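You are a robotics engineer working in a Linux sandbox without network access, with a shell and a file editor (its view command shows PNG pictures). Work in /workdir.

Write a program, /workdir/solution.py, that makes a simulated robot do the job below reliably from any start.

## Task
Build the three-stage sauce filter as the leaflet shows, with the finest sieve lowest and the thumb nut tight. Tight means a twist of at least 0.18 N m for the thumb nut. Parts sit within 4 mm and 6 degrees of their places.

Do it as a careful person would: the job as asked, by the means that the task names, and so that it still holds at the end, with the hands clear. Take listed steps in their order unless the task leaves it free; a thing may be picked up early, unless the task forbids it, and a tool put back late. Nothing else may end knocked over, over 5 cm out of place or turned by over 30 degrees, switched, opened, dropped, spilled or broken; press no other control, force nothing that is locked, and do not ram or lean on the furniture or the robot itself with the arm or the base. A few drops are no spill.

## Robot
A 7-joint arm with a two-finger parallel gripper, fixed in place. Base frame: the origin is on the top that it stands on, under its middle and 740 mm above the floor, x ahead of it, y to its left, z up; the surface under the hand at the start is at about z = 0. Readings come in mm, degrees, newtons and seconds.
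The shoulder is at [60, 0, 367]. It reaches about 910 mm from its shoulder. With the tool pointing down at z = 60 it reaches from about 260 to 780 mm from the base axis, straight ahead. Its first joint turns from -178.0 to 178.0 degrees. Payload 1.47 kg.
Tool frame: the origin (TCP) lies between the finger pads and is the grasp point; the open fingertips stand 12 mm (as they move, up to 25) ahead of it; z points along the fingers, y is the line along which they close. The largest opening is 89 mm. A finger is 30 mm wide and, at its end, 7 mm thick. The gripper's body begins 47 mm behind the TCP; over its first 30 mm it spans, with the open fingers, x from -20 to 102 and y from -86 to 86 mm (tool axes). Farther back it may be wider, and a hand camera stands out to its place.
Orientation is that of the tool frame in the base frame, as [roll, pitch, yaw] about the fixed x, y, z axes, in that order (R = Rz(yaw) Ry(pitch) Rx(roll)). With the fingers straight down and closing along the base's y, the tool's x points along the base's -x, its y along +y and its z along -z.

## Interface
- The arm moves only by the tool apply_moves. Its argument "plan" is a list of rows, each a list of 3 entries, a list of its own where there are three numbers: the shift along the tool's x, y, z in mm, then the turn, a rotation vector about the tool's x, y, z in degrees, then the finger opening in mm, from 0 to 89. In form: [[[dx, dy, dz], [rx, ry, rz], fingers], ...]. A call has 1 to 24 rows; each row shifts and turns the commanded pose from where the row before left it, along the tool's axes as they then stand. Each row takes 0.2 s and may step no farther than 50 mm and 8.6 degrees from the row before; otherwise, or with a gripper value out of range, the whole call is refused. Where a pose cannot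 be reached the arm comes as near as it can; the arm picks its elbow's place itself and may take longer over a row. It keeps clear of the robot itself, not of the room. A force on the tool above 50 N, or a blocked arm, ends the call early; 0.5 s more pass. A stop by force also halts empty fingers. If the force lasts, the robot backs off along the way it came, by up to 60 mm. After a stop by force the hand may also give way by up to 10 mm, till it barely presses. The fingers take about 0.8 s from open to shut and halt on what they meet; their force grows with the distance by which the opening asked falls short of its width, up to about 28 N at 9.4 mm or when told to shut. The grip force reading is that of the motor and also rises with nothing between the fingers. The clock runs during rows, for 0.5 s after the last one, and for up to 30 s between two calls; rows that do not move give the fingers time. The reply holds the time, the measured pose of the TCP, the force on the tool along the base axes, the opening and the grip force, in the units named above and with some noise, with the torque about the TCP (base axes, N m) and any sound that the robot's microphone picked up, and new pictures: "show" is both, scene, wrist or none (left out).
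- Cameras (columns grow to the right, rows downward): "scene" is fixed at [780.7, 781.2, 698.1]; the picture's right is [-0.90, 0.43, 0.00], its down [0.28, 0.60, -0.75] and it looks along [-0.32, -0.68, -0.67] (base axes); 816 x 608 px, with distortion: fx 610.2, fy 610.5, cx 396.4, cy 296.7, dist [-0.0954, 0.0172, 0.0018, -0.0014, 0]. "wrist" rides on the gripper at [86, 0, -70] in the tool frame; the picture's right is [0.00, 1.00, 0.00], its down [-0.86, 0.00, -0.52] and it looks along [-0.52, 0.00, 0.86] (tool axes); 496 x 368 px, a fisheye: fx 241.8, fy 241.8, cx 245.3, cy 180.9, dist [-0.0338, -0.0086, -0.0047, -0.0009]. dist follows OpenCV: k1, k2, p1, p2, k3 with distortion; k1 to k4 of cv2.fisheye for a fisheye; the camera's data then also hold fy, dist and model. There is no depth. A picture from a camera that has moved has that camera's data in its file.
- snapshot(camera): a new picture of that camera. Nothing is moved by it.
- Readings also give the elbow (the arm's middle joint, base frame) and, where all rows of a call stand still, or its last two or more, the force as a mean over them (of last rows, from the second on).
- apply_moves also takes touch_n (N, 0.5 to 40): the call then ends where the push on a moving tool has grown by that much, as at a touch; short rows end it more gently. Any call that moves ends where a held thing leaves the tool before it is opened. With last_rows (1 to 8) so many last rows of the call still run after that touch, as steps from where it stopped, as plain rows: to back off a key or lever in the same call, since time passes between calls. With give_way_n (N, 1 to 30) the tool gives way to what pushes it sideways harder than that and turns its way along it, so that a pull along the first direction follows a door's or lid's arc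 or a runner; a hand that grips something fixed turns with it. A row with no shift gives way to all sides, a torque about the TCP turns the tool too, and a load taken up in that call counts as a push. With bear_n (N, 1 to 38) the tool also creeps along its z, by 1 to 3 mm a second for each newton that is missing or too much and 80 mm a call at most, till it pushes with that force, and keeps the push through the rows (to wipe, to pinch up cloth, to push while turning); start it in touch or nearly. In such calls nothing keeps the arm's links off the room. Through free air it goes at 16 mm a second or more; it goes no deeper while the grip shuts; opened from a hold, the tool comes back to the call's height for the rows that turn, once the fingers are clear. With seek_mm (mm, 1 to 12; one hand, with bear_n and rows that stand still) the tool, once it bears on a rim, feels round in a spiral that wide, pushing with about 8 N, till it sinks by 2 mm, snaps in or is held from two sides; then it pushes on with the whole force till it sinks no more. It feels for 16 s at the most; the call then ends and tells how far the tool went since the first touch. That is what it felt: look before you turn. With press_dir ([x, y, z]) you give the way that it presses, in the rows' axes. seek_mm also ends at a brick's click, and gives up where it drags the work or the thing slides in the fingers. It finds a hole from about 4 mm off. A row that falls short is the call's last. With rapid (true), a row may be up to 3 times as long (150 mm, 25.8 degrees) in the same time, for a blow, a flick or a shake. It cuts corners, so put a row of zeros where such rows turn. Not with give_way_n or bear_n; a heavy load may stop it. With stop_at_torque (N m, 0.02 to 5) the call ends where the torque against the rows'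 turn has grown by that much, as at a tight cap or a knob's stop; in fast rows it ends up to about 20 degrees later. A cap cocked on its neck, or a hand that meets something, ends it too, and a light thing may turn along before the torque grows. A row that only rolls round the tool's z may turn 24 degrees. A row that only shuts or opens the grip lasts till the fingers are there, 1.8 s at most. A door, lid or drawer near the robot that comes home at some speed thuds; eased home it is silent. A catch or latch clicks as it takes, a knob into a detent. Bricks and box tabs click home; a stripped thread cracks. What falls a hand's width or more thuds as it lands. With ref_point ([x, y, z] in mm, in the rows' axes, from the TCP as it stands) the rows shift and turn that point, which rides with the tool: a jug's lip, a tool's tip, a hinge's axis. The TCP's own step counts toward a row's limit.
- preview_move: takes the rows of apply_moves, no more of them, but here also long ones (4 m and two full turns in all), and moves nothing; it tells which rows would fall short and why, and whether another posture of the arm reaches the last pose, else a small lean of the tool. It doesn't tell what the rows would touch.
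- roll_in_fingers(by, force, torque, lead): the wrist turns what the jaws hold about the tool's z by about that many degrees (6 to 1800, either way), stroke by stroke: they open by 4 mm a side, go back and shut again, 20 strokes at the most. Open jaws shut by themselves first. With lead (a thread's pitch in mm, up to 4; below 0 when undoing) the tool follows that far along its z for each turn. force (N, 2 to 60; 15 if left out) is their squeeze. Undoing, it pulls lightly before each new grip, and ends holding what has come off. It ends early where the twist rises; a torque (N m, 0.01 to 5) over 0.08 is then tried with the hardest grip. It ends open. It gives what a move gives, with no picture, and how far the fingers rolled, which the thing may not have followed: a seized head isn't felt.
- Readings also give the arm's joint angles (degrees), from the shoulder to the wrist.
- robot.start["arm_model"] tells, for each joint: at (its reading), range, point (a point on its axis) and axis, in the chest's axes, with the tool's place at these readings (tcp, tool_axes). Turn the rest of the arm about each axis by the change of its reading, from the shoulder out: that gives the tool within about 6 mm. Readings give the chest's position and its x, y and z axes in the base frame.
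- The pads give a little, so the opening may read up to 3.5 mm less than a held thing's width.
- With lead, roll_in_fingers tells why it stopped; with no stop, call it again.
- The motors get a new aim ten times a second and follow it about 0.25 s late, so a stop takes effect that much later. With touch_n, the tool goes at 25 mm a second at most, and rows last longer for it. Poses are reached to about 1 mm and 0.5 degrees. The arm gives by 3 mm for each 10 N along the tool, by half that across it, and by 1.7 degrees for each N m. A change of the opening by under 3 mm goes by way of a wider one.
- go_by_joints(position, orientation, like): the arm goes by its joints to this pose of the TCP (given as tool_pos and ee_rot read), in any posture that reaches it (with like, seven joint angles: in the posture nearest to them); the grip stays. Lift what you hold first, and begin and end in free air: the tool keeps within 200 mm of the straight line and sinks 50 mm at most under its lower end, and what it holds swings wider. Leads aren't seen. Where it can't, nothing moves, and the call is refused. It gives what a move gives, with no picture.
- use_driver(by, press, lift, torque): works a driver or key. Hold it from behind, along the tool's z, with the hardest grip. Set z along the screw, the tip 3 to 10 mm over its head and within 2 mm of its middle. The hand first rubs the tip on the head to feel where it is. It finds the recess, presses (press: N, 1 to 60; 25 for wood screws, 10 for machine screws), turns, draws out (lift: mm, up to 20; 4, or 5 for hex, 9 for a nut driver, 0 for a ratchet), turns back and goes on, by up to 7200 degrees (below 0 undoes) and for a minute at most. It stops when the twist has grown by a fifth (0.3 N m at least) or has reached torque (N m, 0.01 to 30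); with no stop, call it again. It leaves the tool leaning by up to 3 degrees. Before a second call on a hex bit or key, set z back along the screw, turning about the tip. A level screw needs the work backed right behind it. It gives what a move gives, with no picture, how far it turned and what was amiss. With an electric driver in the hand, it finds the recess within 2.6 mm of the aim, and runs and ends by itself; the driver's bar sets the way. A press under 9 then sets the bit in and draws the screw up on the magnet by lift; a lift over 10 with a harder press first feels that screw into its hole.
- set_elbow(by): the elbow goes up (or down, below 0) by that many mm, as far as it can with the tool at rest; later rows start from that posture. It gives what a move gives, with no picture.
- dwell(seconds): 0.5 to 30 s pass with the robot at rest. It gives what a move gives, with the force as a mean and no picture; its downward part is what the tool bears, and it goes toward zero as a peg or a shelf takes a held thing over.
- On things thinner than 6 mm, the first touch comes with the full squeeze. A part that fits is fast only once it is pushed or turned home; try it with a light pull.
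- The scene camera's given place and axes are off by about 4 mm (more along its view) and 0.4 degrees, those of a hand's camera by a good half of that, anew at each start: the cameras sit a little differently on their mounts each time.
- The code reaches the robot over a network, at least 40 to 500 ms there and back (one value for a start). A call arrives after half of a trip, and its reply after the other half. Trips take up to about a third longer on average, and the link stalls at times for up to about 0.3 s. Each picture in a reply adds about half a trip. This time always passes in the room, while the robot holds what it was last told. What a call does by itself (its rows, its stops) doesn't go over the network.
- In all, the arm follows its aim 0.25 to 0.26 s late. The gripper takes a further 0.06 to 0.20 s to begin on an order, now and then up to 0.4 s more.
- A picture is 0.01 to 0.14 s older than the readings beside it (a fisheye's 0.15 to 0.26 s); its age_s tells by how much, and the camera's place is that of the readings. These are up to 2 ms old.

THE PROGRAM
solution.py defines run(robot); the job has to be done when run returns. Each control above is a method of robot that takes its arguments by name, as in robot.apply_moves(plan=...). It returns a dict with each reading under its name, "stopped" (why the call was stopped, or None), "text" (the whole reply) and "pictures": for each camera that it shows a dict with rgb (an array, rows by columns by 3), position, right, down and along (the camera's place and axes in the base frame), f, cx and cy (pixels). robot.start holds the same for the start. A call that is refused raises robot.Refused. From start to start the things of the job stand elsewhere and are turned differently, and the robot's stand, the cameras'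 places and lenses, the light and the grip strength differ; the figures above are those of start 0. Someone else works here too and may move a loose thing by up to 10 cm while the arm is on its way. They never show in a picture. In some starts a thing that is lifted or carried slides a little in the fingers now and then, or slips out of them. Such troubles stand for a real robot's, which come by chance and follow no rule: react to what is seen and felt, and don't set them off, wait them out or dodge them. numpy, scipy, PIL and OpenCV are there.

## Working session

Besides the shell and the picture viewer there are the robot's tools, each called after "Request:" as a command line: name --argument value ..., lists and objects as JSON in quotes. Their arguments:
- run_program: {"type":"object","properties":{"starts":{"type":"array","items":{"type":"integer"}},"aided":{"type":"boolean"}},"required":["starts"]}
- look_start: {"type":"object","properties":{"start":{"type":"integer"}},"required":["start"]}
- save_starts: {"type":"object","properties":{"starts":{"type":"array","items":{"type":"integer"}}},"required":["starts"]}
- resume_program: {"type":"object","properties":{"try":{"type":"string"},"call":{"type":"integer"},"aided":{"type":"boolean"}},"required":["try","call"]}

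Start 0 reads:
time_s: 0.0
tool_pos: [338.3, 327.7, 250.2]
ee_rot: [-180.0, 0.0, 180.0]
contact_force: [-0.2, -0.3, -0.1]
moment: [0.0, 0.0, -0.01]
opening: 88.7
gripper_force: 0.1
joint angles: [43.8, -1.7, 5.8, 132.4, 0.2, 49.3, -130.6]
elbow: [87.4, 34.9, 662.1]
chest position: [-0.1, -0.0, 367.1]
chest axes: [[1.0, 0.0004, 0.0], [-0.0004, 1.0, 0.0], [0.0, 0.0, 1.0]]
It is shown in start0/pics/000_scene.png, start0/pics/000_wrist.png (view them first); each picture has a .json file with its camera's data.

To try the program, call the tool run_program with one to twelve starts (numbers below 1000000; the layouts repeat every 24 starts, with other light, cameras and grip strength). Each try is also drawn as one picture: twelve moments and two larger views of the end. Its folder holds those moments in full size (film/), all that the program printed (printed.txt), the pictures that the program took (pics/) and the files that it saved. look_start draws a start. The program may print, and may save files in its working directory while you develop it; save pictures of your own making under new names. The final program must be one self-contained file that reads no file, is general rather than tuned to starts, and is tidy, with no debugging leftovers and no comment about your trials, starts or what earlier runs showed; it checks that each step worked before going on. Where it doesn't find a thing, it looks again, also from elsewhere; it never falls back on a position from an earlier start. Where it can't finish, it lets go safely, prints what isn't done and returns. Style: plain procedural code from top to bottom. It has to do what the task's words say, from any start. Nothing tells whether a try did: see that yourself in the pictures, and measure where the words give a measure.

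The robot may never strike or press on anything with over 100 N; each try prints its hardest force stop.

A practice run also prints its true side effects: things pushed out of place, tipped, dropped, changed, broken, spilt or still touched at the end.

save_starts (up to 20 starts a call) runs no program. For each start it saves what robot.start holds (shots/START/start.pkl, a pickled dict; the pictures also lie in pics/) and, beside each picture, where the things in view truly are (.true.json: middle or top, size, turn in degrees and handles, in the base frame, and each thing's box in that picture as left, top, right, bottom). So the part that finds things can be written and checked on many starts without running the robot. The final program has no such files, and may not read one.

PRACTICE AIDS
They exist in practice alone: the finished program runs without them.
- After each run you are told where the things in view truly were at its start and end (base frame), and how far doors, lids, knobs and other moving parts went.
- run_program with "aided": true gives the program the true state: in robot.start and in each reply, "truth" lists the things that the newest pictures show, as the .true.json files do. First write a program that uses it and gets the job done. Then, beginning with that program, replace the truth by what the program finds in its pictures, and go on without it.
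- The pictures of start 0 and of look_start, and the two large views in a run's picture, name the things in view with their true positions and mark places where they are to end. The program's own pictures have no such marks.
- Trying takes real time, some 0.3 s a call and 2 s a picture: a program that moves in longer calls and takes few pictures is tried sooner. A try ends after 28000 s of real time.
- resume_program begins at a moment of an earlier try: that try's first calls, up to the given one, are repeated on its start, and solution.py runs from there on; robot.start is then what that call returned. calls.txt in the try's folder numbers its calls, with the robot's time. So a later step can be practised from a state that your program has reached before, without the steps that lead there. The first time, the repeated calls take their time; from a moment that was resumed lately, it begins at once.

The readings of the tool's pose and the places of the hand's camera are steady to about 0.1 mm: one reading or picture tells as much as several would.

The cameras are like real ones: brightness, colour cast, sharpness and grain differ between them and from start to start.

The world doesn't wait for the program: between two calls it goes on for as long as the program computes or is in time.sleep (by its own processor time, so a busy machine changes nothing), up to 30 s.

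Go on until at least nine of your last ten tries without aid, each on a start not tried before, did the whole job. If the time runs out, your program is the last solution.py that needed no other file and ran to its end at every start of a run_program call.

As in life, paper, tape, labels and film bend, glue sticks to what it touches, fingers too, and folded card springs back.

```bash
cd /workdir; ls -laR . | head -50; cat start0/pics/*.json; nproc; free -g; python3 -c "import cv2, scipy, numpy; print(cv2.__version__, scipy.__version__, numpy.__version__)"
```

```text
.:
total 16
drwxr-xr-x  4 agent agent 4096 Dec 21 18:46 .
drwxr-xr-x 22 root  root  4096 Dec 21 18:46 ..
drwxr-xr-x  2 agent agent 4096 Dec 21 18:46 pics
drwxr-xr-x  3 agent agent 4096 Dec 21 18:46 start0

./pics:
total 8
drwxr-xr-x 2 agent agent 4096 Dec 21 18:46 .
drwxr-xr-x 4 agent agent 4096 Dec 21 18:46 ..

./start0:
total 12
drwxr-xr-x 3 agent agent 4096 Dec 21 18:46 .
drwxr-xr-x 4 agent agent 4096 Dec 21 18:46 ..
drwxr-xr-x 2 agent agent 4096 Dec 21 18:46 pics

./start0/pics:
total 884
drwxr-xr-x 2 agent agent   4096 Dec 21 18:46 .
drwxr-xr-x 3 agent agent   4096 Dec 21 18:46 ..
-rw-r--r-- 1 agent agent    272 Jan  1  1970 000_scene.json
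-rw-r--r-- 1 agent agent 615348 Jan  1  1970 000_scene.png
-rw-r--r-- 1 agent agent    267 Jan  1  1970 000_wrist.json
-rw-r--r-- 1 agent agent 267742 Jan  1  1970 000_wrist.png
{"position": [780.7, 781.2, 698.1], "right": [-0.904, 0.4276, 0.0], "down": [0.2843, 0.6011, -0.7469], "along": [-0.3193, -0.6752, -0.665], "f": 610.2, "cx": 396.4, "cy": 296.7, "fy": 610.5, "dist": [-0.0954, 0.0172, 0.0018, -0.0014, 0], "model": "radial", "age_s": 0.112}{"position": [253.1, 329.1, 318.9], "right": [0.0, 1.0, -0.0012], "down": [0.856, 0.0006, 0.5169], "along": [0.5169, -0.0011, -0.856], "f": 241.8, "cx": 245.3, "cy": 180.9, "fy": 241.8, "dist": [-0.0338, -0.0086, -0.0047, -0.0009], "model": "fisheye", "age_s": 0.218}2
               total        used        free      shared  buff/cache   available
Mem:               3           0           3           0           0           3
Swap:              0           0           0
4.12.0 1.16.1 2.3.5
```

View /workdir/start0/pics/000_scene.png

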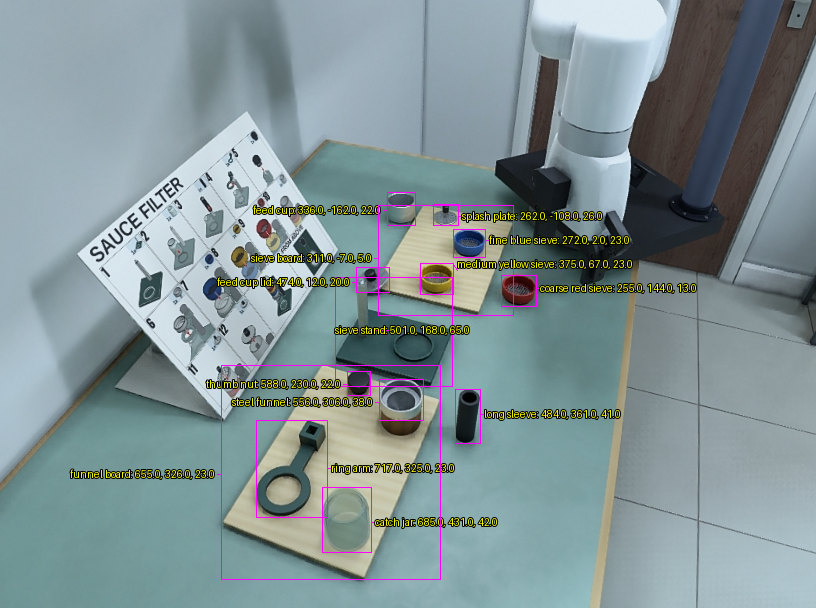

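View /workdir/start0/pics/000_wrist.png

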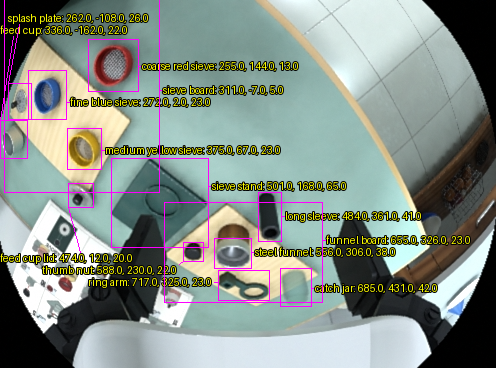

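Request:
save_starts --starts '[0,1,2,3,4,5,6,7,8,9,10,11,12,13,14,15,16,17,18,19]'

```text
shots/0: start.pkl, pics/000_scene.true.json, pics/000_wrist.true.json
shots/1: start.pkl, pics/000_scene.true.json, pics/000_wrist.true.json
shots/2: start.pkl, pics/000_scene.true.json, pics/000_wrist.true.json
shots/3: start.pkl, pics/000_scene.true.json, pics/000_wrist.true.json
shots/4: start.pkl, pics/000_scene.true.json, pics/000_wrist.true.json
shots/5: start.pkl, pics/000_scene.true.json, pics/000_wrist.true.json
shots/6: start.pkl, pics/000_scene.true.json, pics/000_wrist.true.json
shots/7: start.pkl, pics/000_scene.true.json, pics/000_wrist.true.json
shots/8: start.pkl, pics/000_scene.true.json, pics/000_wrist.true.json
shots/9: start.pkl, pics/000_scene.true.json, pics/000_wrist.true.json
shots/10: start.pkl, pics/000_scene.true.json, pics/000_wrist.true.json
shots/11: start.pkl, pics/000_scene.true.json, pics/000_wrist.true.json
shots/12: start.pkl, pics/000_scene.true.json, pics/000_wrist.true.json
shots/13: start.pkl, pics/000_scene.true.json, pics/000_wrist.true.json
shots/14: start.pkl, pics/000_scene.true.json, pics/000_wrist.true.json
shots/15: start.pkl, pics/000_scene.true.json, pics/000_wrist.true.json
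shots/16: start.pkl, pics/000_scene.true.json, pics/000_wrist.true.json
shots/17: start.pkl, pics/000_scene.true.json, pics/000_wrist.true.json
shots/18: start.pkl, pics/000_scene.true.json, pics/000_wrist.true.json
shots/19: start.pkl, pics/000_scene.true.json, pics/000_wrist.true.json
```

Request:
look_start --start 1

```text
time_s: 0.0
tool_pos: [402.0, -211.1, 298.1]
ee_rot: [180.0, 0.0, -180.0]
contact_force: [-0.8, -0.1, 0.4]
moment: [-0.02, -0.02, 0.01]
opening: 88.9
gripper_force: 0.1
joint angles: [-57.4, -12.1, 24.5, 133.6, 5.9, 57.6, 143.5]
elbow: [72.2, 24.0, 662.5]
chest position: [-0.0, 0.2, 367.0]
chest axes: [[1.0, 0.0004, 0.0], [-0.0004, 1.0, 0.0], [0.0, 0.0, 1.0]]
pictures: runs/002_start1/pics/000_scene.png, runs/002_start1/pics/000_wrist.png
```

Request:
save_starts --starts '[20,21,22,23]'

```text
shots/20: start.pkl, pics/000_scene.true.json, pics/000_wrist.true.json
shots/21: start.pkl, pics/000_scene.true.json, pics/000_wrist.true.json
shots/22: start.pkl, pics/000_scene.true.json, pics/000_wrist.true.json
shots/23: start.pkl, pics/000_scene.true.json, pics/000_wrist.true.json
```

```bash
cd /workdir; ls -R shots/0 runs; cat shots/0/pics/000_scene.true.json; echo; python3 -c "
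import pickle
s=pickle.load(open('shots/0/start.pkl','rb'))
for k,v in s.items():
    if k=='pictures':
        for c,p in v.items():
            print(c,{a:(b if a!='rgb' else b.shape) for a,b in p.items()})
    else: print(k,repr(v))
"
```

```text
runs:
002_start1

runs/002_start1:
pics

runs/002_start1/pics:
000_scene.json
000_scene.png
000_wrist.json
000_wrist.png

shots/0:
pics
start.pkl

shots/0/pics:
000_scene.json
000_scene.png
000_scene.true.json
000_wrist.json
000_wrist.png
000_wrist.true.json
{"time_s": 0.0, "things": [{"name": "sieve stand", "centre": [501.0, 168.0, 65.0], "size": [120.0, 155.0, 129.0], "yaw": -134.0, "tilt": 0, "foot_top_z": [0.0, 129.0], "box": [335, 277, 452, 386]}, {"name": "catch jar", "centre": [685.0, 431.0, 42.0], "size": [54.0, 54.0, 64.0], "yaw": -136.0, "tilt": 0, "foot_top_z": [10.0, 74.0], "box": [322, 487, 371, 552]}, {"name": "long sleeve", "centre": [484.0, 361.0, 41.0], "size": [27.0, 26.0, 82.0], "yaw": -40.0, "tilt": 0, "foot_top_z": [0.0, 82.0], "box": [455, 389, 480, 443]}, {"name": "ring arm", "centre": [717.0, 325.0, 23.0], "size": [68.0, 130.0, 26.0], "yaw": 134.0, "tilt": 0, "foot_top_z": [10.0, 36.0], "box": [256, 420, 327, 517]}, {"name": "steel funnel", "centre": [556.0, 306.0, 38.0], "size": [58.0, 58.0, 52.0], "yaw": -136.0, "tilt": 0, "foot_top_z": [12.0, 64.0], "box": [379, 379, 423, 420]}, {"name": "fine blue sieve", "centre": [272.0, 2.0, 23.0], "size": [58.0, 58.0, 25.0], "yaw": -44.0, "tilt": 0, "foot_top_z": [10.0, 35.0], "box": [453, 229, 485, 257]}, {"name": "medium yellow sieve", "centre": [375.0, 67.0, 23.0], "size": [58.0, 58.0, 25.0], "yaw": 87.0, "tilt": 0, "foot_top_z": [10.0, 35.0], "box": [420, 263, 453, 294]}, {"name": "coarse red sieve", "centre": [255.0, 144.0, 13.0], "size": [58.0, 58.0, 25.0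], "yaw": -54.0, "tilt": 0, "foot_top_z": [0.0, 25.0], "box": [501, 275, 536, 306]}, {"name": "feed cup", "centre": [336.0, -162.0, 22.0], "size": [58.0, 58.0, 43.0], "yaw": -62.0, "tilt": 0, "foot_top_z": [0.0, 43.0], "box": [387, 192, 415, 225]}, {"name": "splash plate", "centre": [262.0, -108.0, 26.0], "size": [50.0, 50.0, 31.0], "yaw": -107.0, "tilt": 0, "foot_top_z": [10.0, 41.0], "box": [433, 204, 458, 225]}, {"name": "feed cup lid", "centre": [474.0, 12.0, 20.0], "size": [60.0, 60.0, 27.0], "yaw": 65.0, "tilt": 16, "foot_top_z": [-2.0, 41.0], "box": [356, 267, 389, 292]}, {"name": "thumb nut", "centre": [588.0, 230.0, 22.0], "size": [34.0, 34.0, 23.0], "yaw": -20.0, "tilt": 0, "foot_top_z": [10.0, 33.0], "box": [347, 371, 370, 395]}, {"name": "funnel board", "centre": [655.0, 326.0, 23.0], "size": [280.0, 190.0, 46.0], "yaw": -136.0, "tilt": 0, "foot_top_z": [0.0, 46.0], "box": [221, 365, 440, 579]}, {"name": "sieve board", "centre": [311.0, -7.0, 5.0], "size": [280.0, 190.0, 10.0], "yaw": -135.0, "tilt": 0, "foot_top_z": [0.0, 10.0], "box": [378, 205, 513, 315]}]}
stopped None
text 'time_s: 0.0\ntool_pos: [338.3, 327.7, 250.2]\nee_rot: [-180.0, 0.0, 180.0]\ncontact_force: [-0.2, -0.3, -0.1]\nmoment: [0.0, 0.0, -0.01]\nopening: 88.7\ngripper_force: 0.1\njoint angles: [43.8, -1.7, 5.8, 132.4, 0.2, 49.3, -130.6]\nelbow: [87.4, 34.9, 662.1]\nchest position: [-0.1, -0.0, 367.1]\nchest axes: [[1.0, 0.0004, 0.0], [-0.0004, 1.0, 0.0], [0.0, 0.0, 1.0]]'
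time_s 0.0
tool_pos [338.3, 327.7, 250.2]
ee_rot [-180.0, 0.0, 180.0]
contact_force [-0.2, -0.3, -0.1]
moment [0.0, 0.0, -0.01]
opening 88.7
gripper_force 0.1
joint angles [43.8, -1.7, 5.8, 132.4, 0.2, 49.3, -130.6]
elbow [87.4, 34.9, 662.1]
chest position [-0.1, -0.0, 367.1]
chest axes [[1.0, 0.0004, 0.0], [-0.0004, 1.0, 0.0], [0.0, 0.0, 1.0]]
scene {'position': array([780.7, 781.2, 698.1]), 'right': array([-0.904 ,  0.4276,  0.    ]), 'down': array([ 0.2843,  0.6011, -0.7469]), 'along': array([-0.3193, -0.6752, -0.665 ]), 'f': 610.2, 'cx': 396.4, 'cy': 296.7, 'fy': 610.5, 'dist': array([-0.0954,  0.0172,  0.0018, -0.0014,  0.    ]), 'model': 'radial', 'age_s': 0.112, 'rgb': (608, 816, 3)}
wrist {'position': array([253.1, 329.1, 318.9]), 'right': array([ 0.    ,  1.    , -0.0012]), 'down': array([8.560e-01, 6.000e-04, 5.169e-01]), 'along': array([ 0.5169, -0.0011, -0.856 ]), 'f': 241.8, 'cx': 245.3, 'cy': 180.9, 'fy': 241.8, 'dist': array([-0.0338, -0.0086, -0.0047, -0.0009]), 'model': 'fisheye', 'age_s': 0.218, 'rgb': (368, 496, 3)}
arm_model {'at': [43.84, -1.73, 5.78, 132.42, 0.23, 49.3, -130.56], 'range': [[-175.0, 175.0], [-116.0, 118.0], [-175.0, 175.0], [-3.0, 181.0], [-175.0, 175.0], [-95.0, 178.0], [-175.0, 175.0]], 'point': [[60.0, 0.0, 0.0], [60.0, 0.0, 0.0], [53.6, -6.1, 292.9], [87.6, 33.9, 294.5], [289.0, 269.8, 129.9], [289.0, 269.8, 129.9], [338.4, 327.5, 32.9]], 'axis': [[0.0, 0.0, 1.0], [-0.6926, 0.7213, 0.0], [-0.0217, -0.0209, 0.9995], [-0.7617, 0.648, -0.003], [0.4927, 0.5761, -0.6521], [-0.76, 0.65, 0.0], [0.0, -0.0001, -1.0]], 'slides': [False, False, False, False, False, False, False], 'tcp': [338.4, 327.5, -116.9], 'tool_axes': [[-1.0, -0.0004, 0.0001], [-0.0004, 1.0, -0.0001], [0.0, -0.0001, -1.0]]}
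```

View /workdir/runs/002_start1/pics/000_scene.png

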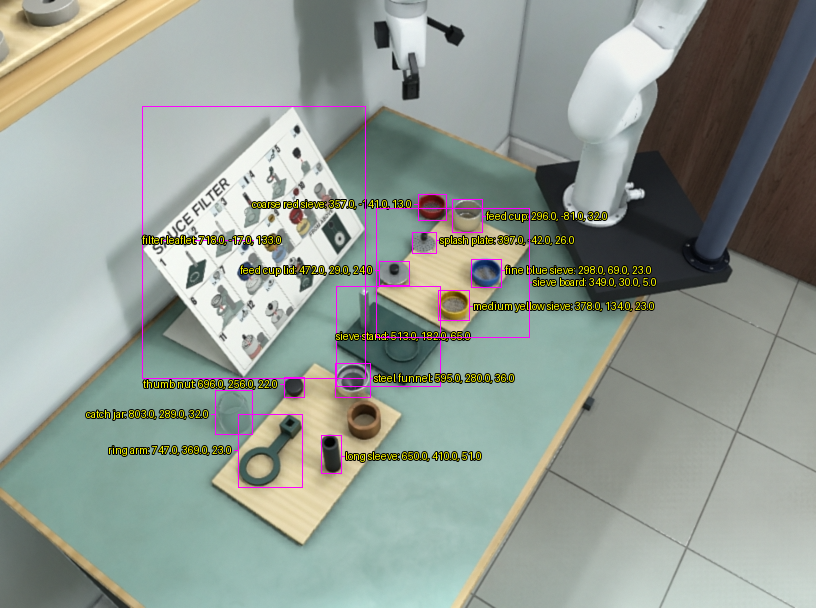

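```bash
cd /workdir; python3 -c "
import json,pickle
from collections import defaultdict
D=defaultdict(list)
for s in range(24):
    d={}
    for c in ('wrist','scene'):
        for t in json.load(open(f'shots/{s}/pics/000_{c}.true.json'))['things']:
            d[t['name']]=t
    for n,t in d.items(): D[n].append((s,t))
for n,l in D.items():
    print(n)
    for s,t in l: print('  ',s,t['centre'],t['size'],t['yaw'],t['tilt'],t['foot_top_z'],{k:v for k,v in t.items() if k not in ('name','centre','size','yaw','tilt','foot_top_z','box')} or '')
" | sed 's/\.0//g'
```

```text
sieve stand
   0 [501, 168, 65] [120, 155, 129] -134 0 [0, 129] 
   1 [513, 182, 65] [120, 155, 129] -136 0 [0, 129] 
   2 [489, 156, 65] [120, 155, 129] -126 0 [0, 129] 
   3 [450, 133, 65] [120, 155, 129] -132 0 [0, 129] 
   4 [266, -349, 65] [120, 155, 129] -90 0 [0, 129] 
   5 [507, -133, 65] [120, 155, 129] -35 0 [0, 129] 
   6 [536, 202, 65] [120, 155, 129] -140 0 [0, 129] 
   7 [457, 145, 65] [120, 155, 129] 48 0 [0, 129] 
   8 [484, 238, 65] [120, 155, 129] -132 0 [0, 129] 
   9 [506, 157, 65] [120, 155, 129] -140 0 [0, 129] 
   10 [483, -147, 65] [120, 155, 129] -45 0 [0, 129] 
   11 [490, 225, 65] [120, 155, 129] -135 0 [0, 129] 
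   12 [510, 142, 65] [120, 155, 129] -119 0 [0, 129] 
   13 [499, -132, 65] [120, 155, 129] 137 0 [0, 129] 
   14 [502, 131, 65] [120, 155, 129] -124 0 [0, 129] 
   15 [501, 171, 65] [120, 155, 129] -135 0 [0, 129] 
   16 [404, 70, 65] [120, 155, 129] -136 0 [0, 129] 
   17 [476, -130, 65] [120, 155, 129] -42 0 [0, 129] 
   18 [454, 125, 65] [120, 155, 129] -139 0 [0, 129] 
   19 [463, 92, 65] [120, 155, 129] -136 0 [0, 129] 
   20 [478, 221, 65] [120, 155, 129] -139 0 [0, 129] 
   21 [424, 65, 65] [120, 155, 129] -137 0 [0, 129] 
   22 [500, 154, 65] [120, 155, 129] -131 0 [0, 129] 
   23 [492, -159, 65] [120, 155, 129] 129 0 [0, 129] 
catch jar
   0 [685, 431, 42] [54, 54, 64] -136 0 [10, 74] 
   1 [803, 289, 32] [54, 54, 64] 82 0 [0, 64] 
   2 [679, 439, 42] [54, 54, 64] -135 0 [10, 74] 
   3 [637, 400, 42] [54, 54, 64] -137 0 [10, 74] 
   4 [187, -2, 42] [54, 54, 64] -88 0 [10, 74] 
   5 [198, 42, 42] [54, 54, 64] -45 0 [10, 74] 
   6 [714, 474, 42] [54, 54, 64] -135 0 [10, 74] 
   7 [643, 403, 42] [54, 54, 64] -135 0 [10, 74] 
   8 [679, 509, 42] [54, 54, 64] -135 0 [10, 74] 
   9 [679, 439, 42] [54, 54, 64] -135 0 [10, 74] 
   10 [199, 70, 42] [54, 54, 64] -47 0 [10, 74] 
   11 [679, 509, 42] [54, 54, 64] -135 0 [10, 74] 
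   12 [679, 439, 42] [54, 54, 64] -135 0 [10, 74] 
   13 [201, 56, 42] [54, 54, 64] -42 0 [10, 74] 
   14 [716, 237, 38] [54, 54, 64] 5 16 [-4, 79] 
   15 [679, 439, 42] [54, 54, 64] -135 0 [10, 74] 
   16 [602, 368, 42] [54, 54, 64] -134 0 [10, 74] 
   17 [198, 42, 42] [54, 54, 64] -45 0 [10, 74] 
   18 [665, 392, 42] [54, 54, 64] -137 0 [10, 74] 
   19 [643, 403, 42] [54, 54, 64] -135 0 [10, 74] 
   20 [679, 509, 42] [54, 54, 64] -135 0 [10, 74] 
   21 [722, 223, 32] [54, 54, 64] -143 0 [0, 64] 
   22 [679, 439, 42] [54, 54, 64] -135 0 [10, 74] 
   23 [198, 42, 42] [54, 54, 64] -45 0 [10, 74] 
long sleeve
   0 [484, 361, 41] [27, 26, 82] -40 0 [0, 82] 
   1 [650, 410, 51] [27, 26, 82] -135 0 [10, 92] 
   2 [615, 375, 51] [27, 26, 82] -135 0 [10, 92] 
   3 [624, 208, 51] [27, 26, 82] 153 0 [10, 92] 
   4 [158, -293, 13] [27, 26, 82] 178 90 [-4, 30] 
   5 [471, 15, 41] [27, 26, 82] -144 0 [0, 82] 
   6 [704, 222, 41] [27, 26, 82] 116 0 [0, 82] 
   7 [652, 170, 41] [27, 26, 82] 100 0 [0, 82] 
   8 [580, 321, 51] [27, 26, 82] 70 0 [10, 92] 
   9 [615, 375, 51] [27, 26, 82] -135 0 [10, 92] 
   10 [428, -107, 24] [27, 26, 82] 41 73 [0, 49] 
   11 [524, 244, 26] [27, 26, 82] 151 90 [9, 43] 
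   12 [615, 375, 51] [27, 26, 82] -135 0 [10, 92] 
   13 [409, -131, 24] [27, 26, 82] -132 73 [0, 49] 
   14 [615, 375, 51] [27, 26, 82] -135 0 [10, 92] 
   15 [698, 206, 41] [27, 26, 82] -175 0 [0, 82] 
   16 [481, 89, 24] [27, 26, 82] 134 74 [0, 48] 
   17 [373, 32, 51] [27, 26, 82] 90 0 [10, 92] 
   18 [567, 84, 41] [27, 26, 82] -43 0 [0, 82] 
   19 [635, 197, 51] [27, 26, 82] -134 0 [10, 92] 
   20 [615, 446, 51] [27, 26, 82] -135 0 [10, 92] 
   21 [522, 170, 51] [27, 26, 82] 57 0 [10, 92] 
   22 [615, 375, 51] [27, 26, 82] -135 0 [10, 92] 
   23 [406, 85, 41] [27, 26, 82] -155 0 [0, 82] 
ring arm
   0 [717, 325, 23] [68, 130, 26] 134 0 [10, 36] 
   1 [747, 369, 23] [68, 130, 26] 135 0 [10, 36] 
   2 [777, 314, 22] [68, 130, 26] -139 8 [0, 44] 
   3 [719, 242, 21] [68, 130, 26] 37 7 [0, 42] 
   4 [375, -48, 19] [68, 130, 26] 117 6 [-1, 40] 
   5 [303, 76, 23] [68, 130, 26] -135 0 [10, 36] 
   6 [747, 369, 23] [68, 130, 26] 135 0 [10, 36] 
   7 [742, 262, 20] [68, 130, 26] 125 10 [-1, 40] 
   8 [798, 345, 18] [68, 130, 26] 73 5 [-1, 38] 
   9 [785, 331, 23] [68, 130, 26] 47 0 [10, 36] 
   10 [300, 149, 23] [68, 130, 26] 40 0 [10, 36] 
   11 [712, 404, 23] [68, 130, 26] 135 0 [10, 36] 
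   12 [712, 333, 23] [68, 130, 26] 135 0 [10, 36] 
   13 [271, 191, 23] [68, 130, 26] -166 0 [10, 36] 
   14 [799, 299, 20] [68, 130, 26] 59 6 [-1, 40] 
   15 [712, 333, 23] [68, 130, 26] 135 0 [10, 36] 
   16 [724, 257, 20] [68, 130, 26] 165 16 [-6, 45] 
   17 [325, 134, 23] [68, 130, 26] -165 0 [10, 36] 
   18 [762, 295, 23] [68, 130, 26] -32 0 [10, 36] 
   19 [677, 298, 23] [68, 130, 26] 135 0 [10, 36] 
   20 [788, 362, 18] [68, 130, 26] 143 10 [-4, 39] 
   21 [649, 265, 23] [68, 130, 26] 135 0 [10, 36] 
   22 [712, 333, 23] [68, 130, 26] 135 0 [10, 36] 
   23 [271, 162, 23] [68, 130, 26] -149 0 [10, 36] 
steel funnel
   0 [556, 306, 38] [58, 58, 52] -136 0 [12, 64] 
   1 [595, 280, 36] [58, 58, 52] 178 0 [10, 62] 
   2 [551, 311, 38] [58, 58, 52] -135 0 [12, 64] 
   3 [506, 278, 38] [58, 58, 52] -137 0 [12, 64] 
   4 [194, -182, 38] [58, 58, 52] -88 0 [12, 64] 
   5 [404, -50, 36] [58, 58, 52] -45 0 [10, 62] 
   6 [587, 347, 38] [58, 58, 52] -135 0 [12, 64] 
   7 [516, 276, 38] [58, 58, 52] -135 0 [12, 64] 
   8 [551, 382, 38] [58, 58, 52] -135 0 [12, 64] 
   9 [654, 190, 26] [58, 58, 52] 134 0 [0, 52] 
   10 [378, 63, 36] [58, 58, 52] -42 0 [10, 62] 
   11 [551, 382, 38] [58, 58, 52] -135 0 [12, 64] 
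   12 [551, 311, 38] [58, 58, 52] -135 0 [12, 64] 
   13 [336, -64, 38] [58, 58, 52] -42 0 [12, 64] 
   14 [551, 311, 38] [58, 58, 52] -135 0 [12, 64] 
   15 [551, 311, 38] [58, 58, 52] -135 0 [12, 64] 
   16 [476, 239, 38] [58, 58, 52] -134 0 [12, 64] 
   17 [325, -85, 38] [58, 58, 52] -45 0 [12, 64] 
   18 [533, 269, 38] [58, 58, 52] -137 0 [12, 64] 
   19 [732, 221, 26] [58, 58, 52] -23 0 [0, 52] 
   20 [605, 282, 36] [58, 58, 52] -167 0 [10, 62] 
   21 [488, 243, 38] [58, 58, 52] -135 0 [12, 64] 
   22 [561, 262, 36] [58, 58, 52] 48 4 [7, 65] 
   23 [325, -85, 38] [58, 58, 52] -45 0 [12, 64] 
fine blue sieve
   0 [272, 2, 23] [58, 58, 25] -44 0 [10, 35] 
   1 [298, 69, 23] [58, 58, 25] -44 0 [10, 35] 
   2 [247, -84, 23] [58, 58, 25] -110 0 [10, 35] 
   3 [219, -18, 23] [58, 58, 25] 60 0 [10, 35] 
   4 [170, -678, 23] [58, 58, 25] -90 0 [10, 35] 
   5 [670, -430, 23] [58, 58, 25] -45 0 [10, 35] 
   6 [240, -31, 23] [58, 58, 25] -123 0 [10, 35] 
   7 [355, -162, 13] [58, 58, 25] 175 0 [0, 25] 
   8 [371, -74, 13] [58, 58, 25] -59 0 [0, 25] 
   9 [205, -38, 23] [58, 58, 25] -138 0 [10, 35] 
   10 [670, -430, 23] [58, 58, 25] -45 0 [10, 35] 
   11 [223, 52, 23] [58, 58, 25] -136 0 [10, 35] 
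   12 [205, -37, 23] [58, 58, 25] -141 0 [10, 35] 
   13 [706, -257, 23] [58, 58, 25] -40 0 [10, 35] 
   14 [252, -86, 23] [58, 58, 25] -29 0 [10, 35] 
   15 [206, -34, 23] [58, 58, 25] -135 0 [10, 35] 
   16 [316, -203, 13] [58, 58, 25] -137 0 [0, 25] 
   17 [670, -430, 23] [58, 58, 25] -45 0 [10, 35] 
   18 [171, -69, 23] [58, 58, 25] -135 0 [10, 35] 
   19 [173, -81, 23] [58, 58, 25] -140 0 [10, 35] 
   20 [192, 15, 23] [58, 58, 25] -135 0 [10, 35] 
   21 [200, 81, 13] [58, 58, 25] 60 0 [0, 25] 
   22 [210, -30, 23] [58, 58, 25] -135 0 [10, 35] 
   23 [670, -307, 23] [58, 58, 25] 151 0 [10, 35] 
medium yellow sieve
   0 [375, 67, 23] [58, 58, 25] 87 0 [10, 35] 
   1 [378, 134, 23] [58, 58, 25] -136 0 [10, 35] 
   2 [257, 134, 13] [58, 58, 25] 146 0 [0, 25] 
   3 [327, 37, 23] [58, 58, 25] -45 0 [10, 35] 
   4 [170, -492, 23] [58, 58, 25] -90 0 [10, 35] 
   5 [496, -383, 13] [58, 58, 25] -162 0 [0, 25] 
   6 [307, 94, 23] [58, 58, 25] 130 0 [10, 35] 
   7 [236, 103, 13] [58, 58, 25] -120 0 [0, 25] 
   8 [338, 168, 23] [58, 58, 25] -135 0 [10, 35] 
   9 [390, 73, 23] [58, 58, 25] 177 0 [10, 35] 
   10 [539, -299, 23] [58, 58, 25] -45 0 [10, 35] 
   11 [257, 206, 13] [58, 58, 25] -86 0 [0, 25] 
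   12 [349, 81, 23] [58, 58, 25] -141 0 [10, 35] 
   13 [539, -299, 23] [58, 58, 25] -45 0 [10, 35] 
   14 [457, -12, 19] [58, 58, 25] -152 18 [-4, 43] 
   15 [338, 98, 23] [58, 58, 25] -135 0 [10, 35] 
   16 [267, 27, 23] [58, 58, 25] -135 0 [10, 35] 
   17 [530, -255, 23] [58, 58, 25] -29 0 [10, 35] 
   18 [356, 43, 23] [58, 58, 25] -85 0 [10, 35] 
   19 [278, 57, 23] [58, 58, 25] -80 0 [10, 35] 
   20 [324, 146, 23] [58, 58, 25] -135 0 [10, 35] 
   21 [249, -242, 14] [58, 58, 25] 179 3 [-1, 29] 
   22 [340, 102, 23] [58, 58, 25] -135 0 [10, 35] 
   23 [539, -299, 23] [58, 58, 25] -45 0 [10, 35] 
coarse red sieve
   0 [255, 144, 13] [58, 58, 25] -54 0 [0, 25] 
   1 [357, -141, 13] [58, 58, 25] 14 0 [0, 25] 
   2 [279, 38, 23] [58, 58, 25] -135 0 [10, 35] 
   3 [211, 108, 13] [58, 58, 25] 105 0 [0, 25] 
   4 [148, -581, 23] [58, 58, 25] -70 0 [10, 35] 
   5 [604, -364, 23] [58, 58, 25] -45 0 [10, 35] 
   6 [389, -141, 13] [58, 58, 25] -9 0 [0, 25] 
   7 [216, -6, 23] [58, 58, 25] 1 0 [10, 35] 
   8 [265, 86, 23] [58, 58, 25] 36 0 [10, 35] 
   9 [255, 31, 23] [58, 58, 25] -40 0 [10, 35] 
   10 [604, -364, 23] [58, 58, 25] -45 0 [10, 35] 
   11 [290, 117, 23] [58, 58, 25] -136 0 [10, 35] 
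   12 [286, 0, 23] [58, 58, 25] -42 0 [10, 35] 
   13 [720, -361, 23] [58, 58, 25] -37 0 [10, 35] 
   14 [272, 32, 23] [58, 58, 25] -135 0 [10, 35] 
   15 [267, 42, 23] [58, 58, 25] -148 0 [10, 35] 
   16 [191, -41, 23] [58, 58, 25] -107 0 [10, 35] 
   17 [570, -396, 21] [58, 58, 25] -6 23 [-7, 48] 
   18 [259, -10, 23] [58, 58, 25] 153 0 [10, 35] 
   19 [285, -67, 23] [58, 58, 25] 177 0 [10, 35] 
   20 [228, 117, 21] [58, 58, 25] -73 22 [-6, 47] 
   21 [202, -39, 23] [58, 58, 25] -135 0 [10, 35] 
   22 [281, 30, 23] [58, 58, 25] 37 0 [10, 35] 
   23 [588, -382, 23] [58, 58, 25] -25 0 [10, 35] 
feed cup
   0 [336, -162, 22] [58, 58, 43] -62 0 [0, 43] 
   1 [296, -81, 32] [58, 58, 43] 37 0 [10, 53] 
   2 [340, -150, 23] [58, 58, 43] 18 3 [-1, 47] 
   3 [306, -201, 22] [58, 58, 43] 52 0 [0, 43] 
   4 [303, -614, 32] [58, 58, 43] 150 0 [10, 53] 
   5 [810, -298, 22] [58, 58, 43] -123 0 [0, 43] 
   6 [319, -83, 32] [58, 58, 43] -123 0 [10, 53] 
   7 [204, -186, 28] [58, 58, 43] 16 20 [-5, 62] 
   8 [274, -30, 32] [58, 58, 43] -135 0 [10, 53] 
   9 [369, -119, 27] [58, 58, 43] -34 15 [-3, 57] 
   10 [785, -310, 28] [58, 58, 43] 1 17 [-5, 60] 
   11 [328, -22, 32] [58, 58, 43] 7 0 [10, 53] 
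   12 [273, -154, 32] [58, 58, 43] 122 0 [10, 53] 
   13 [807, -294, 22] [58, 58, 43] 167 0 [0, 43] 
   14 [364, -134, 22] [58, 58, 43] -150 0 [0, 43] 
   15 [337, -145, 27] [58, 58, 43] -113 15 [-4, 57] 
   16 [201, -201, 32] [58, 58, 43] 133 0 [10, 53] 
   17 [788, -308, 27] [58, 58, 43] 69 16 [-4, 58] 
   18 [233, -218, 28] [58, 58, 43] 114 18 [-4, 60] 
   19 [234, -154, 32] [58, 58, 43] -140 0 [10, 53] 
   20 [259, -53, 32] [58, 58, 43] -135 0 [10, 53] 
   21 [203, -172, 32] [58, 58, 43] -135 0 [10, 53] 
   22 [302, -145, 32] [58, 58, 43] 68 0 [10, 53] 
   23 [737, -363, 32] [58, 58, 43] -45 0 [10, 53] 
splash plate
   0 [262, -108, 26] [50, 50, 31] -107 0 [10, 41] 
   1 [397, -42, 26] [50, 50, 31] 23 0 [10, 41] 
   2 [374, 94, 26] [50, 50, 31] -148 0 [10, 41] 
   3 [304, -71, 26] [50, 50, 31] -135 0 [10, 41] 
   4 [360, -707, 16] [50, 50, 31] -42 0 [0, 31] 
   5 [672, -297, 26] [50, 50, 31] -45 0 [10, 41] 
   6 [422, -19, 26] [50, 50, 31] 29 0 [10, 41] 
   7 [288, -105, 26] [50, 50, 31] -90 0 [10, 41] 
   8 [360, 53, 26] [50, 50, 31] 90 0 [10, 41] 
   9 [340, -23, 26] [50, 50, 31] -159 0 [10, 41] 
   10 [698, -261, 26] [50, 50, 31] 83 0 [10, 41] 
   11 [427, 46, 26] [50, 50, 31] -174 0 [10, 41] 
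   12 [318, -81, 26] [50, 50, 31] 71 0 [10, 41] 
   13 [493, -374, 16] [50, 50, 31] 49 0 [0, 31] 
   14 [371, 50, 26] [50, 50, 31] 62 0 [10, 41] 
   15 [369, -37, 26] [50, 50, 31] -170 0 [10, 41] 
   16 [260, -144, 26] [50, 50, 31] 155 0 [10, 41] 
   17 [680, -286, 26] [50, 50, 31] -60 0 [10, 41] 
   18 [284, -116, 26] [50, 50, 31] -70 0 [10, 41] 
   19 [282, -225, 16] [50, 50, 31] 97 0 [0, 31] 
   20 [302, -133, 16] [50, 50, 31] 83 0 [0, 31] 
   21 [256, -96, 26] [50, 50, 31] -65 0 [10, 41] 
   22 [403, -66, 22] [50, 50, 31] -125 18 [-2, 46] 
   23 [797, -309, 20] [50, 50, 31] 91 13 [-3, 43] 
feed cup lid
   0 [474, 12, 20] [60, 60, 27] 65 16 [-2, 41] 
   1 [472, 29, 24] [60, 60, 27] 89 0 [10, 37] 
   2 [453, 14, 24] [60, 60, 27] -35 0 [10, 37] 
   3 [411, -33, 24] [60, 60, 27] 29 0 [10, 37] 
   4 [300, -487, 24] [60, 60, 27] 52 0 [10, 37] 
   5 [608, -243, 24] [60, 60, 27] 88 0 [10, 37] 
   6 [421, 72, 24] [60, 60, 27] -123 0 [10, 37] 
   7 [406, -55, 22] [60, 60, 27] 151 25 [-5, 50] 
   8 [427, 113, 24] [60, 60, 27] 77 0 [10, 37] 
   9 [448, -15, 24] [60, 60, 27] -26 0 [10, 37] 
   10 [628, -168, 21] [60, 60, 27] 20 20 [-6, 47] 
   11 [388, 150, 24] [60, 60, 27] -77 0 [10, 37] 
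   12 [420, -28, 24] [60, 60, 27] -136 0 [10, 37] 
   13 [624, -187, 24] [60, 60, 27] 66 0 [10, 37] 
   14 [246, 129, 14] [60, 60, 27] 18 0 [0, 27] 
   15 [466, 3, 21] [60, 60, 27] -36 22 [-4, 47] 
   16 [347, -66, 24] [60, 60, 27] -59 0 [10, 37] 
   17 [633, -164, 20] [60, 60, 27] -126 17 [-2, 42] 
   18 [400, -47, 24] [60, 60, 27] -114 0 [10, 37] 
   19 [376, -34, 24] [60, 60, 27] -140 0 [10, 37] 
   20 [334, 11, 24] [60, 60, 27] 117 0 [10, 37] 
   21 [306, 11, 24] [60, 60, 27] -90 0 [10, 37] 
   22 [438, 25, 24] [60, 60, 27] 105 0 [10, 37] 
   23 [606, -231, 24] [60, 60, 27] -45 0 [10, 37] 
thumb nut
   0 [588, 230, 22] [34, 34, 23] -20 0 [10, 33] 
   1 [696, 256, 22] [34, 34, 23] -89 0 [10, 33] 
   2 [659, 224, 22] [34, 34, 23] -80 0 [10, 33] 
   3 [536, 192, 22] [34, 34, 23] -19 0 [10, 33] 
   4 [324, -183, 22] [34, 34, 23] 41 0 [10, 33] 
   5 [665, -180, 12] [34, 34, 23] 108 0 [0, 23] 
   6 [506, 59, 15] [34, 34, 23] 4 63 [-9, 40] 
   7 [578, 200, 22] [34, 34, 23] -135 0 [10, 33] 
   8 [649, 223, 17] [34, 34, 23] 55 94 [-8, 42] 
   9 [588, 236, 22] [34, 34, 23] -46 0 [10, 33] 
   10 [466, -27, 15] [34, 34, 23] -135 63 [-5, 36] 
   11 [631, 232, 12] [34, 34, 23] 48 2 [0, 24] 
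   12 [701, 223, 12] [34, 34, 23] 37 0 [0, 23] 
   13 [423, 45, 22] [34, 34, 23] 65 0 [10, 33] 
   14 [607, 199, 22] [34, 34, 23] -37 0 [10, 33] 
   15 [757, 256, 12] [34, 34, 23] 147 0 [0, 23] 
   16 [566, 90, 12] [34, 34, 23] 147 0 [0, 23] 
   17 [439, -8, 22] [34, 34, 23] 84 0 [10, 33] 
   18 [597, 132, 22] [34, 34, 23] -30 0 [10, 33] 
   19 [561, 134, 15] [34, 34, 23] 56 64 [-8, 39] 
   20 [501, 80, 12] [34, 34, 23] 45 0 [0, 23] 
   21 [578, 92, 15] [34, 34, 23] 108 63 [-9, 40] 
   22 [639, 159, 15] [34, 34, 23] -157 63 [-5, 36] 
   23 [421, 8, 22] [34, 34, 23] 70 0 [10, 33] 
funnel board
   0 [655, 326, 23] [280, 190, 46] -136 0 [0, 46] 
   2 [650, 333, 23] [280, 190, 46] -135 0 [0, 46] 
   3 [605, 295, 23] [280, 190, 46] -137 0 [0, 46] 
   4 [246, -94, 23] [280, 190, 46] -88 0 [0, 46] 
   5 [304, 14, 23] [280, 190, 46] -45 0 [0, 46] 
   7 [615, 297, 23] [280, 190, 46] -135 0 [0, 46] 
   9 [650, 333, 23] [280, 190, 46] -135 0 [0, 46] 
   10 [304, 37, 23] [280, 190, 46] -47 0 [0, 46] 
   13 [308, 34, 23] [280, 190, 46] -42 0 [0, 46] 
   14 [650, 333, 23] [280, 190, 46] -135 0 [0, 46] 
   17 [304, 14, 23] [280, 190, 46] -45 0 [0, 46] 
   18 [633, 287, 23] [280, 190, 46] -137 0 [0, 46] 
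   19 [615, 297, 23] [280, 190, 46] -135 0 [0, 46] 
   20 [650, 403, 23] [280, 190, 46] -135 0 [0, 46] 
   21 [587, 264, 23] [280, 190, 46] -135 0 [0, 46] 
sieve board
   0 [311, -7, 5] [280, 190, 10] -135 0 [0, 10] 
   1 [349, 30, 5] [280, 190, 10] -136 0 [0, 10] 
   2 [318, 0, 5] [280, 190, 10] -135 0 [0, 10] 
   3 [276, -42, 5] [280, 190, 10] -135 0 [0, 10] 
   4 [225, -585, 5] [280, 190, 10] -90 0 [0, 10] 
   5 [643, -325, 5] [280, 190, 10] -45 0 [0, 10] 
   6 [337, 16, 5] [280, 190, 10] -123 0 [0, 10] 
   8 [311, 64, 5] [280, 190, 10] -135 0 [0, 10] 
   9 [311, -17, 5] [280, 190, 10] -138 0 [0, 10] 
   11 [328, 77, 5] [280, 190, 10] -136 0 [0, 10] 
   13 [643, -325, 5] [280, 190, 10] -45 0 [0, 10] 
   15 [311, -7, 5] [280, 190, 10] -135 0 [0, 10] 
   16 [240, -78, 5] [280, 190, 10] -135 0 [0, 10] 
   18 [276, -42, 5] [280, 190, 10] -135 0 [0, 10] 
   20 [297, 41, 5] [280, 190, 10] -135 0 [0, 10] 
   22 [314, -3, 5] [280, 190, 10] -135 0 [0, 10] 
filter leaflet
   1 [718, -17, 133] [420, 193, 265] -131 0 [0, 265] 
   3 [629, -78, 133] [420, 193, 265] -127 0 [0, 265] 
   4 [501, -352, 133] [420, 193, 265] -87 0 [0, 265] 
   8 [645, 29, 133] [420, 193, 265] -132 0 [0, 265] 
   10 [700, 28, 133] [420, 193, 265] -44 0 [0, 265] 
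   11 [659, 11, 133] [420, 193, 265] -131 0 [0, 265] 
   15 [657, -30, 133] [420, 193, 265] -137 0 [0, 265] 
   16 [597, -97, 133] [420, 193, 265] -134 0 [0, 265] 
   17 [640, 77, 133] [420, 193, 265] -43 0 [0, 265] 
   18 [655, -87, 133] [420, 193, 265] -134 0 [0, 265] 
   22 [644, -46, 133] [420, 193, 265] -139 0 [0, 265] 
```

```bash
cd /workdir; mkdir -p my; python3 -c "
import pickle,cv2,numpy as np
ims=[]
for s in range(24):
    st=pickle.load(open(f'shots/{s}/start.pkl','rb'))
    p=st['pictures']['scene'];w=st['pictures']['wrist']
    print(s,st['tool_pos'],st['ee_rot'],p['position'],p['along'],p['f'],p['rgb'].shape,w['f'],w['rgb'].shape,w['cx'],w['cy'])
    im=p['rgb'][:,:,::-1].copy(); cv2.putText(im,str(s),(10,40),0,1.3,(0,0,255),3)
    ims.append(cv2.resize(im,(816,608)))
for k in range(6):
    a=ims[4*k:4*k+4]
    cv2.imwrite(f'my/sc{k}.png',np.vstack([np.hstack(a[:2]),np.hstack(a[2:])]))
"
```

```text
0 [338.3, 327.7, 250.2] [-180.0, 0.0, 180.0] [780.7 781.2 698.1] [-0.3193 -0.6752 -0.665 ] 610.2 (608, 816, 3) 241.8 (368, 496, 3) 245.3 180.9
1 [402.0, -211.1, 298.1] [180.0, 0.0, -180.0] [ 653.4  978.7 1153.7] [-0.1241 -0.609  -0.7834] 758.2 (608, 816, 3) 241.8 (368, 496, 3) 245.3 180.9
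2 [344.8, 274.6, 291.8] [-180.0, 0.0, -180.0] [648.  799.2 871. ] [-0.1987 -0.5661 -0.8   ] 719.9 (608, 816, 3) 241.8 (368, 496, 3) 245.3 180.9
3 [379.5, 97.0, 338.6] [-180.0, 0.0, -179.9] [483.  778.4 778.1] [-0.0457 -0.6811 -0.7308] 693.1 (608, 816, 3) 241.8 (368, 496, 3) 245.3 180.9
4 [168.0, -356.0, 282.2] [180.0, 0.0, 180.0] [    9.8 -1152.1   633.5] [ 0.2164  0.7985 -0.5618] 685.4 (608, 816, 3) 241.8 (368, 496, 3) 245.3 180.9
5 [347.3, -249.2, 270.3] [180.0, 0.0, 180.0] [ 661.5 -957.6  630.6] [-0.2129  0.7965 -0.5659] 711.8 (608, 816, 3) 241.8 (368, 496, 3) 245.3 180.9
6 [213.7, 320.2, 307.0] [-180.0, 0.0, 180.0] [ 756.3 1170.2  923.9] [-0.2163 -0.7352 -0.6425] 758.2 (608, 816, 3) 241.8 (368, 496, 3) 245.3 180.9
7 [313.8, 345.0, 260.7] [-180.0, 0.0, -179.9] [566.  717.7 938.1] [-0.1684 -0.5487 -0.8189] 667.5 (608, 816, 3) 241.8 (368, 496, 3) 245.3 180.9
8 [527.9, -81.3, 258.8] [180.0, 0.1, -179.9] [493.7 940.7 782.4] [-0.002  -0.7093 -0.7049] 714.2 (608, 816, 3) 241.8 (368, 496, 3) 245.3 180.9
9 [399.2, 336.8, 251.6] [180.0, 0.0, -180.0] [639.7 752.  865.5] [-0.144  -0.5862 -0.7972] 677.0 (608, 816, 3) 241.8 (368, 496, 3) 245.3 180.9
10 [461.9, -22.9, 285.5] [180.0, 0.0, 180.0] [ 750.1 -837.6  722.9] [-0.2818  0.6674 -0.6893] 677.3 (608, 816, 3) 241.8 (368, 496, 3) 245.3 180.9
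11 [513.9, -93.7, 246.3] [180.0, 0.0, 180.0] [ 452.2 1330.1  776. ] [-0.0308 -0.8511 -0.5241] 758.2 (608, 816, 3) 241.8 (368, 496, 3) 245.3 180.9
12 [211.3, 364.5, 314.4] [-180.0, 0.0, 180.0] [ 547.2  960.8 1143.1] [-0.0743 -0.606  -0.792 ] 758.2 (608, 816, 3) 241.8 (368, 496, 3) 245.3 180.9
13 [392.7, -284.5, 319.4] [-180.0, 0.0, -180.0] [ 865.3 -844.6  700.7] [-0.4588  0.645  -0.6111] 660.7 (608, 816, 3) 241.8 (368, 496, 3) 245.3 180.9
14 [433.3, 312.1, 344.3] [180.0, 0.0, -180.0] [ 626.7  910.9 1197.5] [-0.0871 -0.5714 -0.8161] 758.2 (608, 816, 3) 241.8 (368, 496, 3) 245.3 180.9
15 [451.3, -103.0, 350.2] [-180.0, 0.0, -179.9] [ 655.1 1007.1 1066. ] [-0.1633 -0.635  -0.755 ] 758.2 (608, 816, 3) 241.8 (368, 496, 3) 245.3 180.9
16 [421.3, -173.7, 348.0] [-180.0, 0.0, -180.0] [426.5 722.1 908.3] [ 0.0032 -0.6147 -0.7888] 731.9 (608, 816, 3) 241.8 (368, 496, 3) 245.3 180.9
17 [462.5, 0.6, 269.4] [-180.0, 0.0, -180.0] [ 718.1 -896.3  674.3] [-0.228  0.744 -0.628] 696.2 (608, 816, 3) 241.8 (368, 496, 3) 245.3 180.9
18 [428.4, 127.1, 352.9] [180.0, 0.0, 180.0] [645.2 724.1 884.1] [-0.1662 -0.564  -0.8089] 742.7 (608, 816, 3) 241.8 (368, 496, 3) 245.3 180.9
19 [332.5, 347.0, 273.7] [-180.0, 0.0, 180.0] [601.5 665.3 890. ] [-0.2074 -0.553  -0.807 ] 576.0 (608, 816, 3) 241.8 (368, 496, 3) 245.3 180.9
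20 [411.7, 307.9, 328.7] [180.0, 0.0, 180.0] [ 725.7 1011.2  636.5] [-0.2351 -0.7874 -0.5698] 745.5 (608, 816, 3) 241.8 (368, 496, 3) 245.3 180.9
21 [442.7, 298.4, 300.4] [-180.0, 0.0, 180.0] [662.8 802.1 607.4] [-0.2473 -0.7923 -0.5578] 749.3 (608, 816, 3) 241.8 (368, 496, 3) 245.3 180.9
22 [477.9, -238.5, 271.2] [-180.0, 0.0, 180.0] [ 715.8 1056.7  966.8] [-0.2184 -0.6878 -0.6922] 758.2 (608, 816, 3) 241.8 (368, 496, 3) 245.3 180.9
23 [294.7, -342.1, 329.1] [180.0, 0.0, -180.0] [ 567.6 -814.5  832.2] [-0.0378  0.6865 -0.7262] 685.4 (608, 816, 3) 241.8 (368, 496, 3) 245.3 180.9
```

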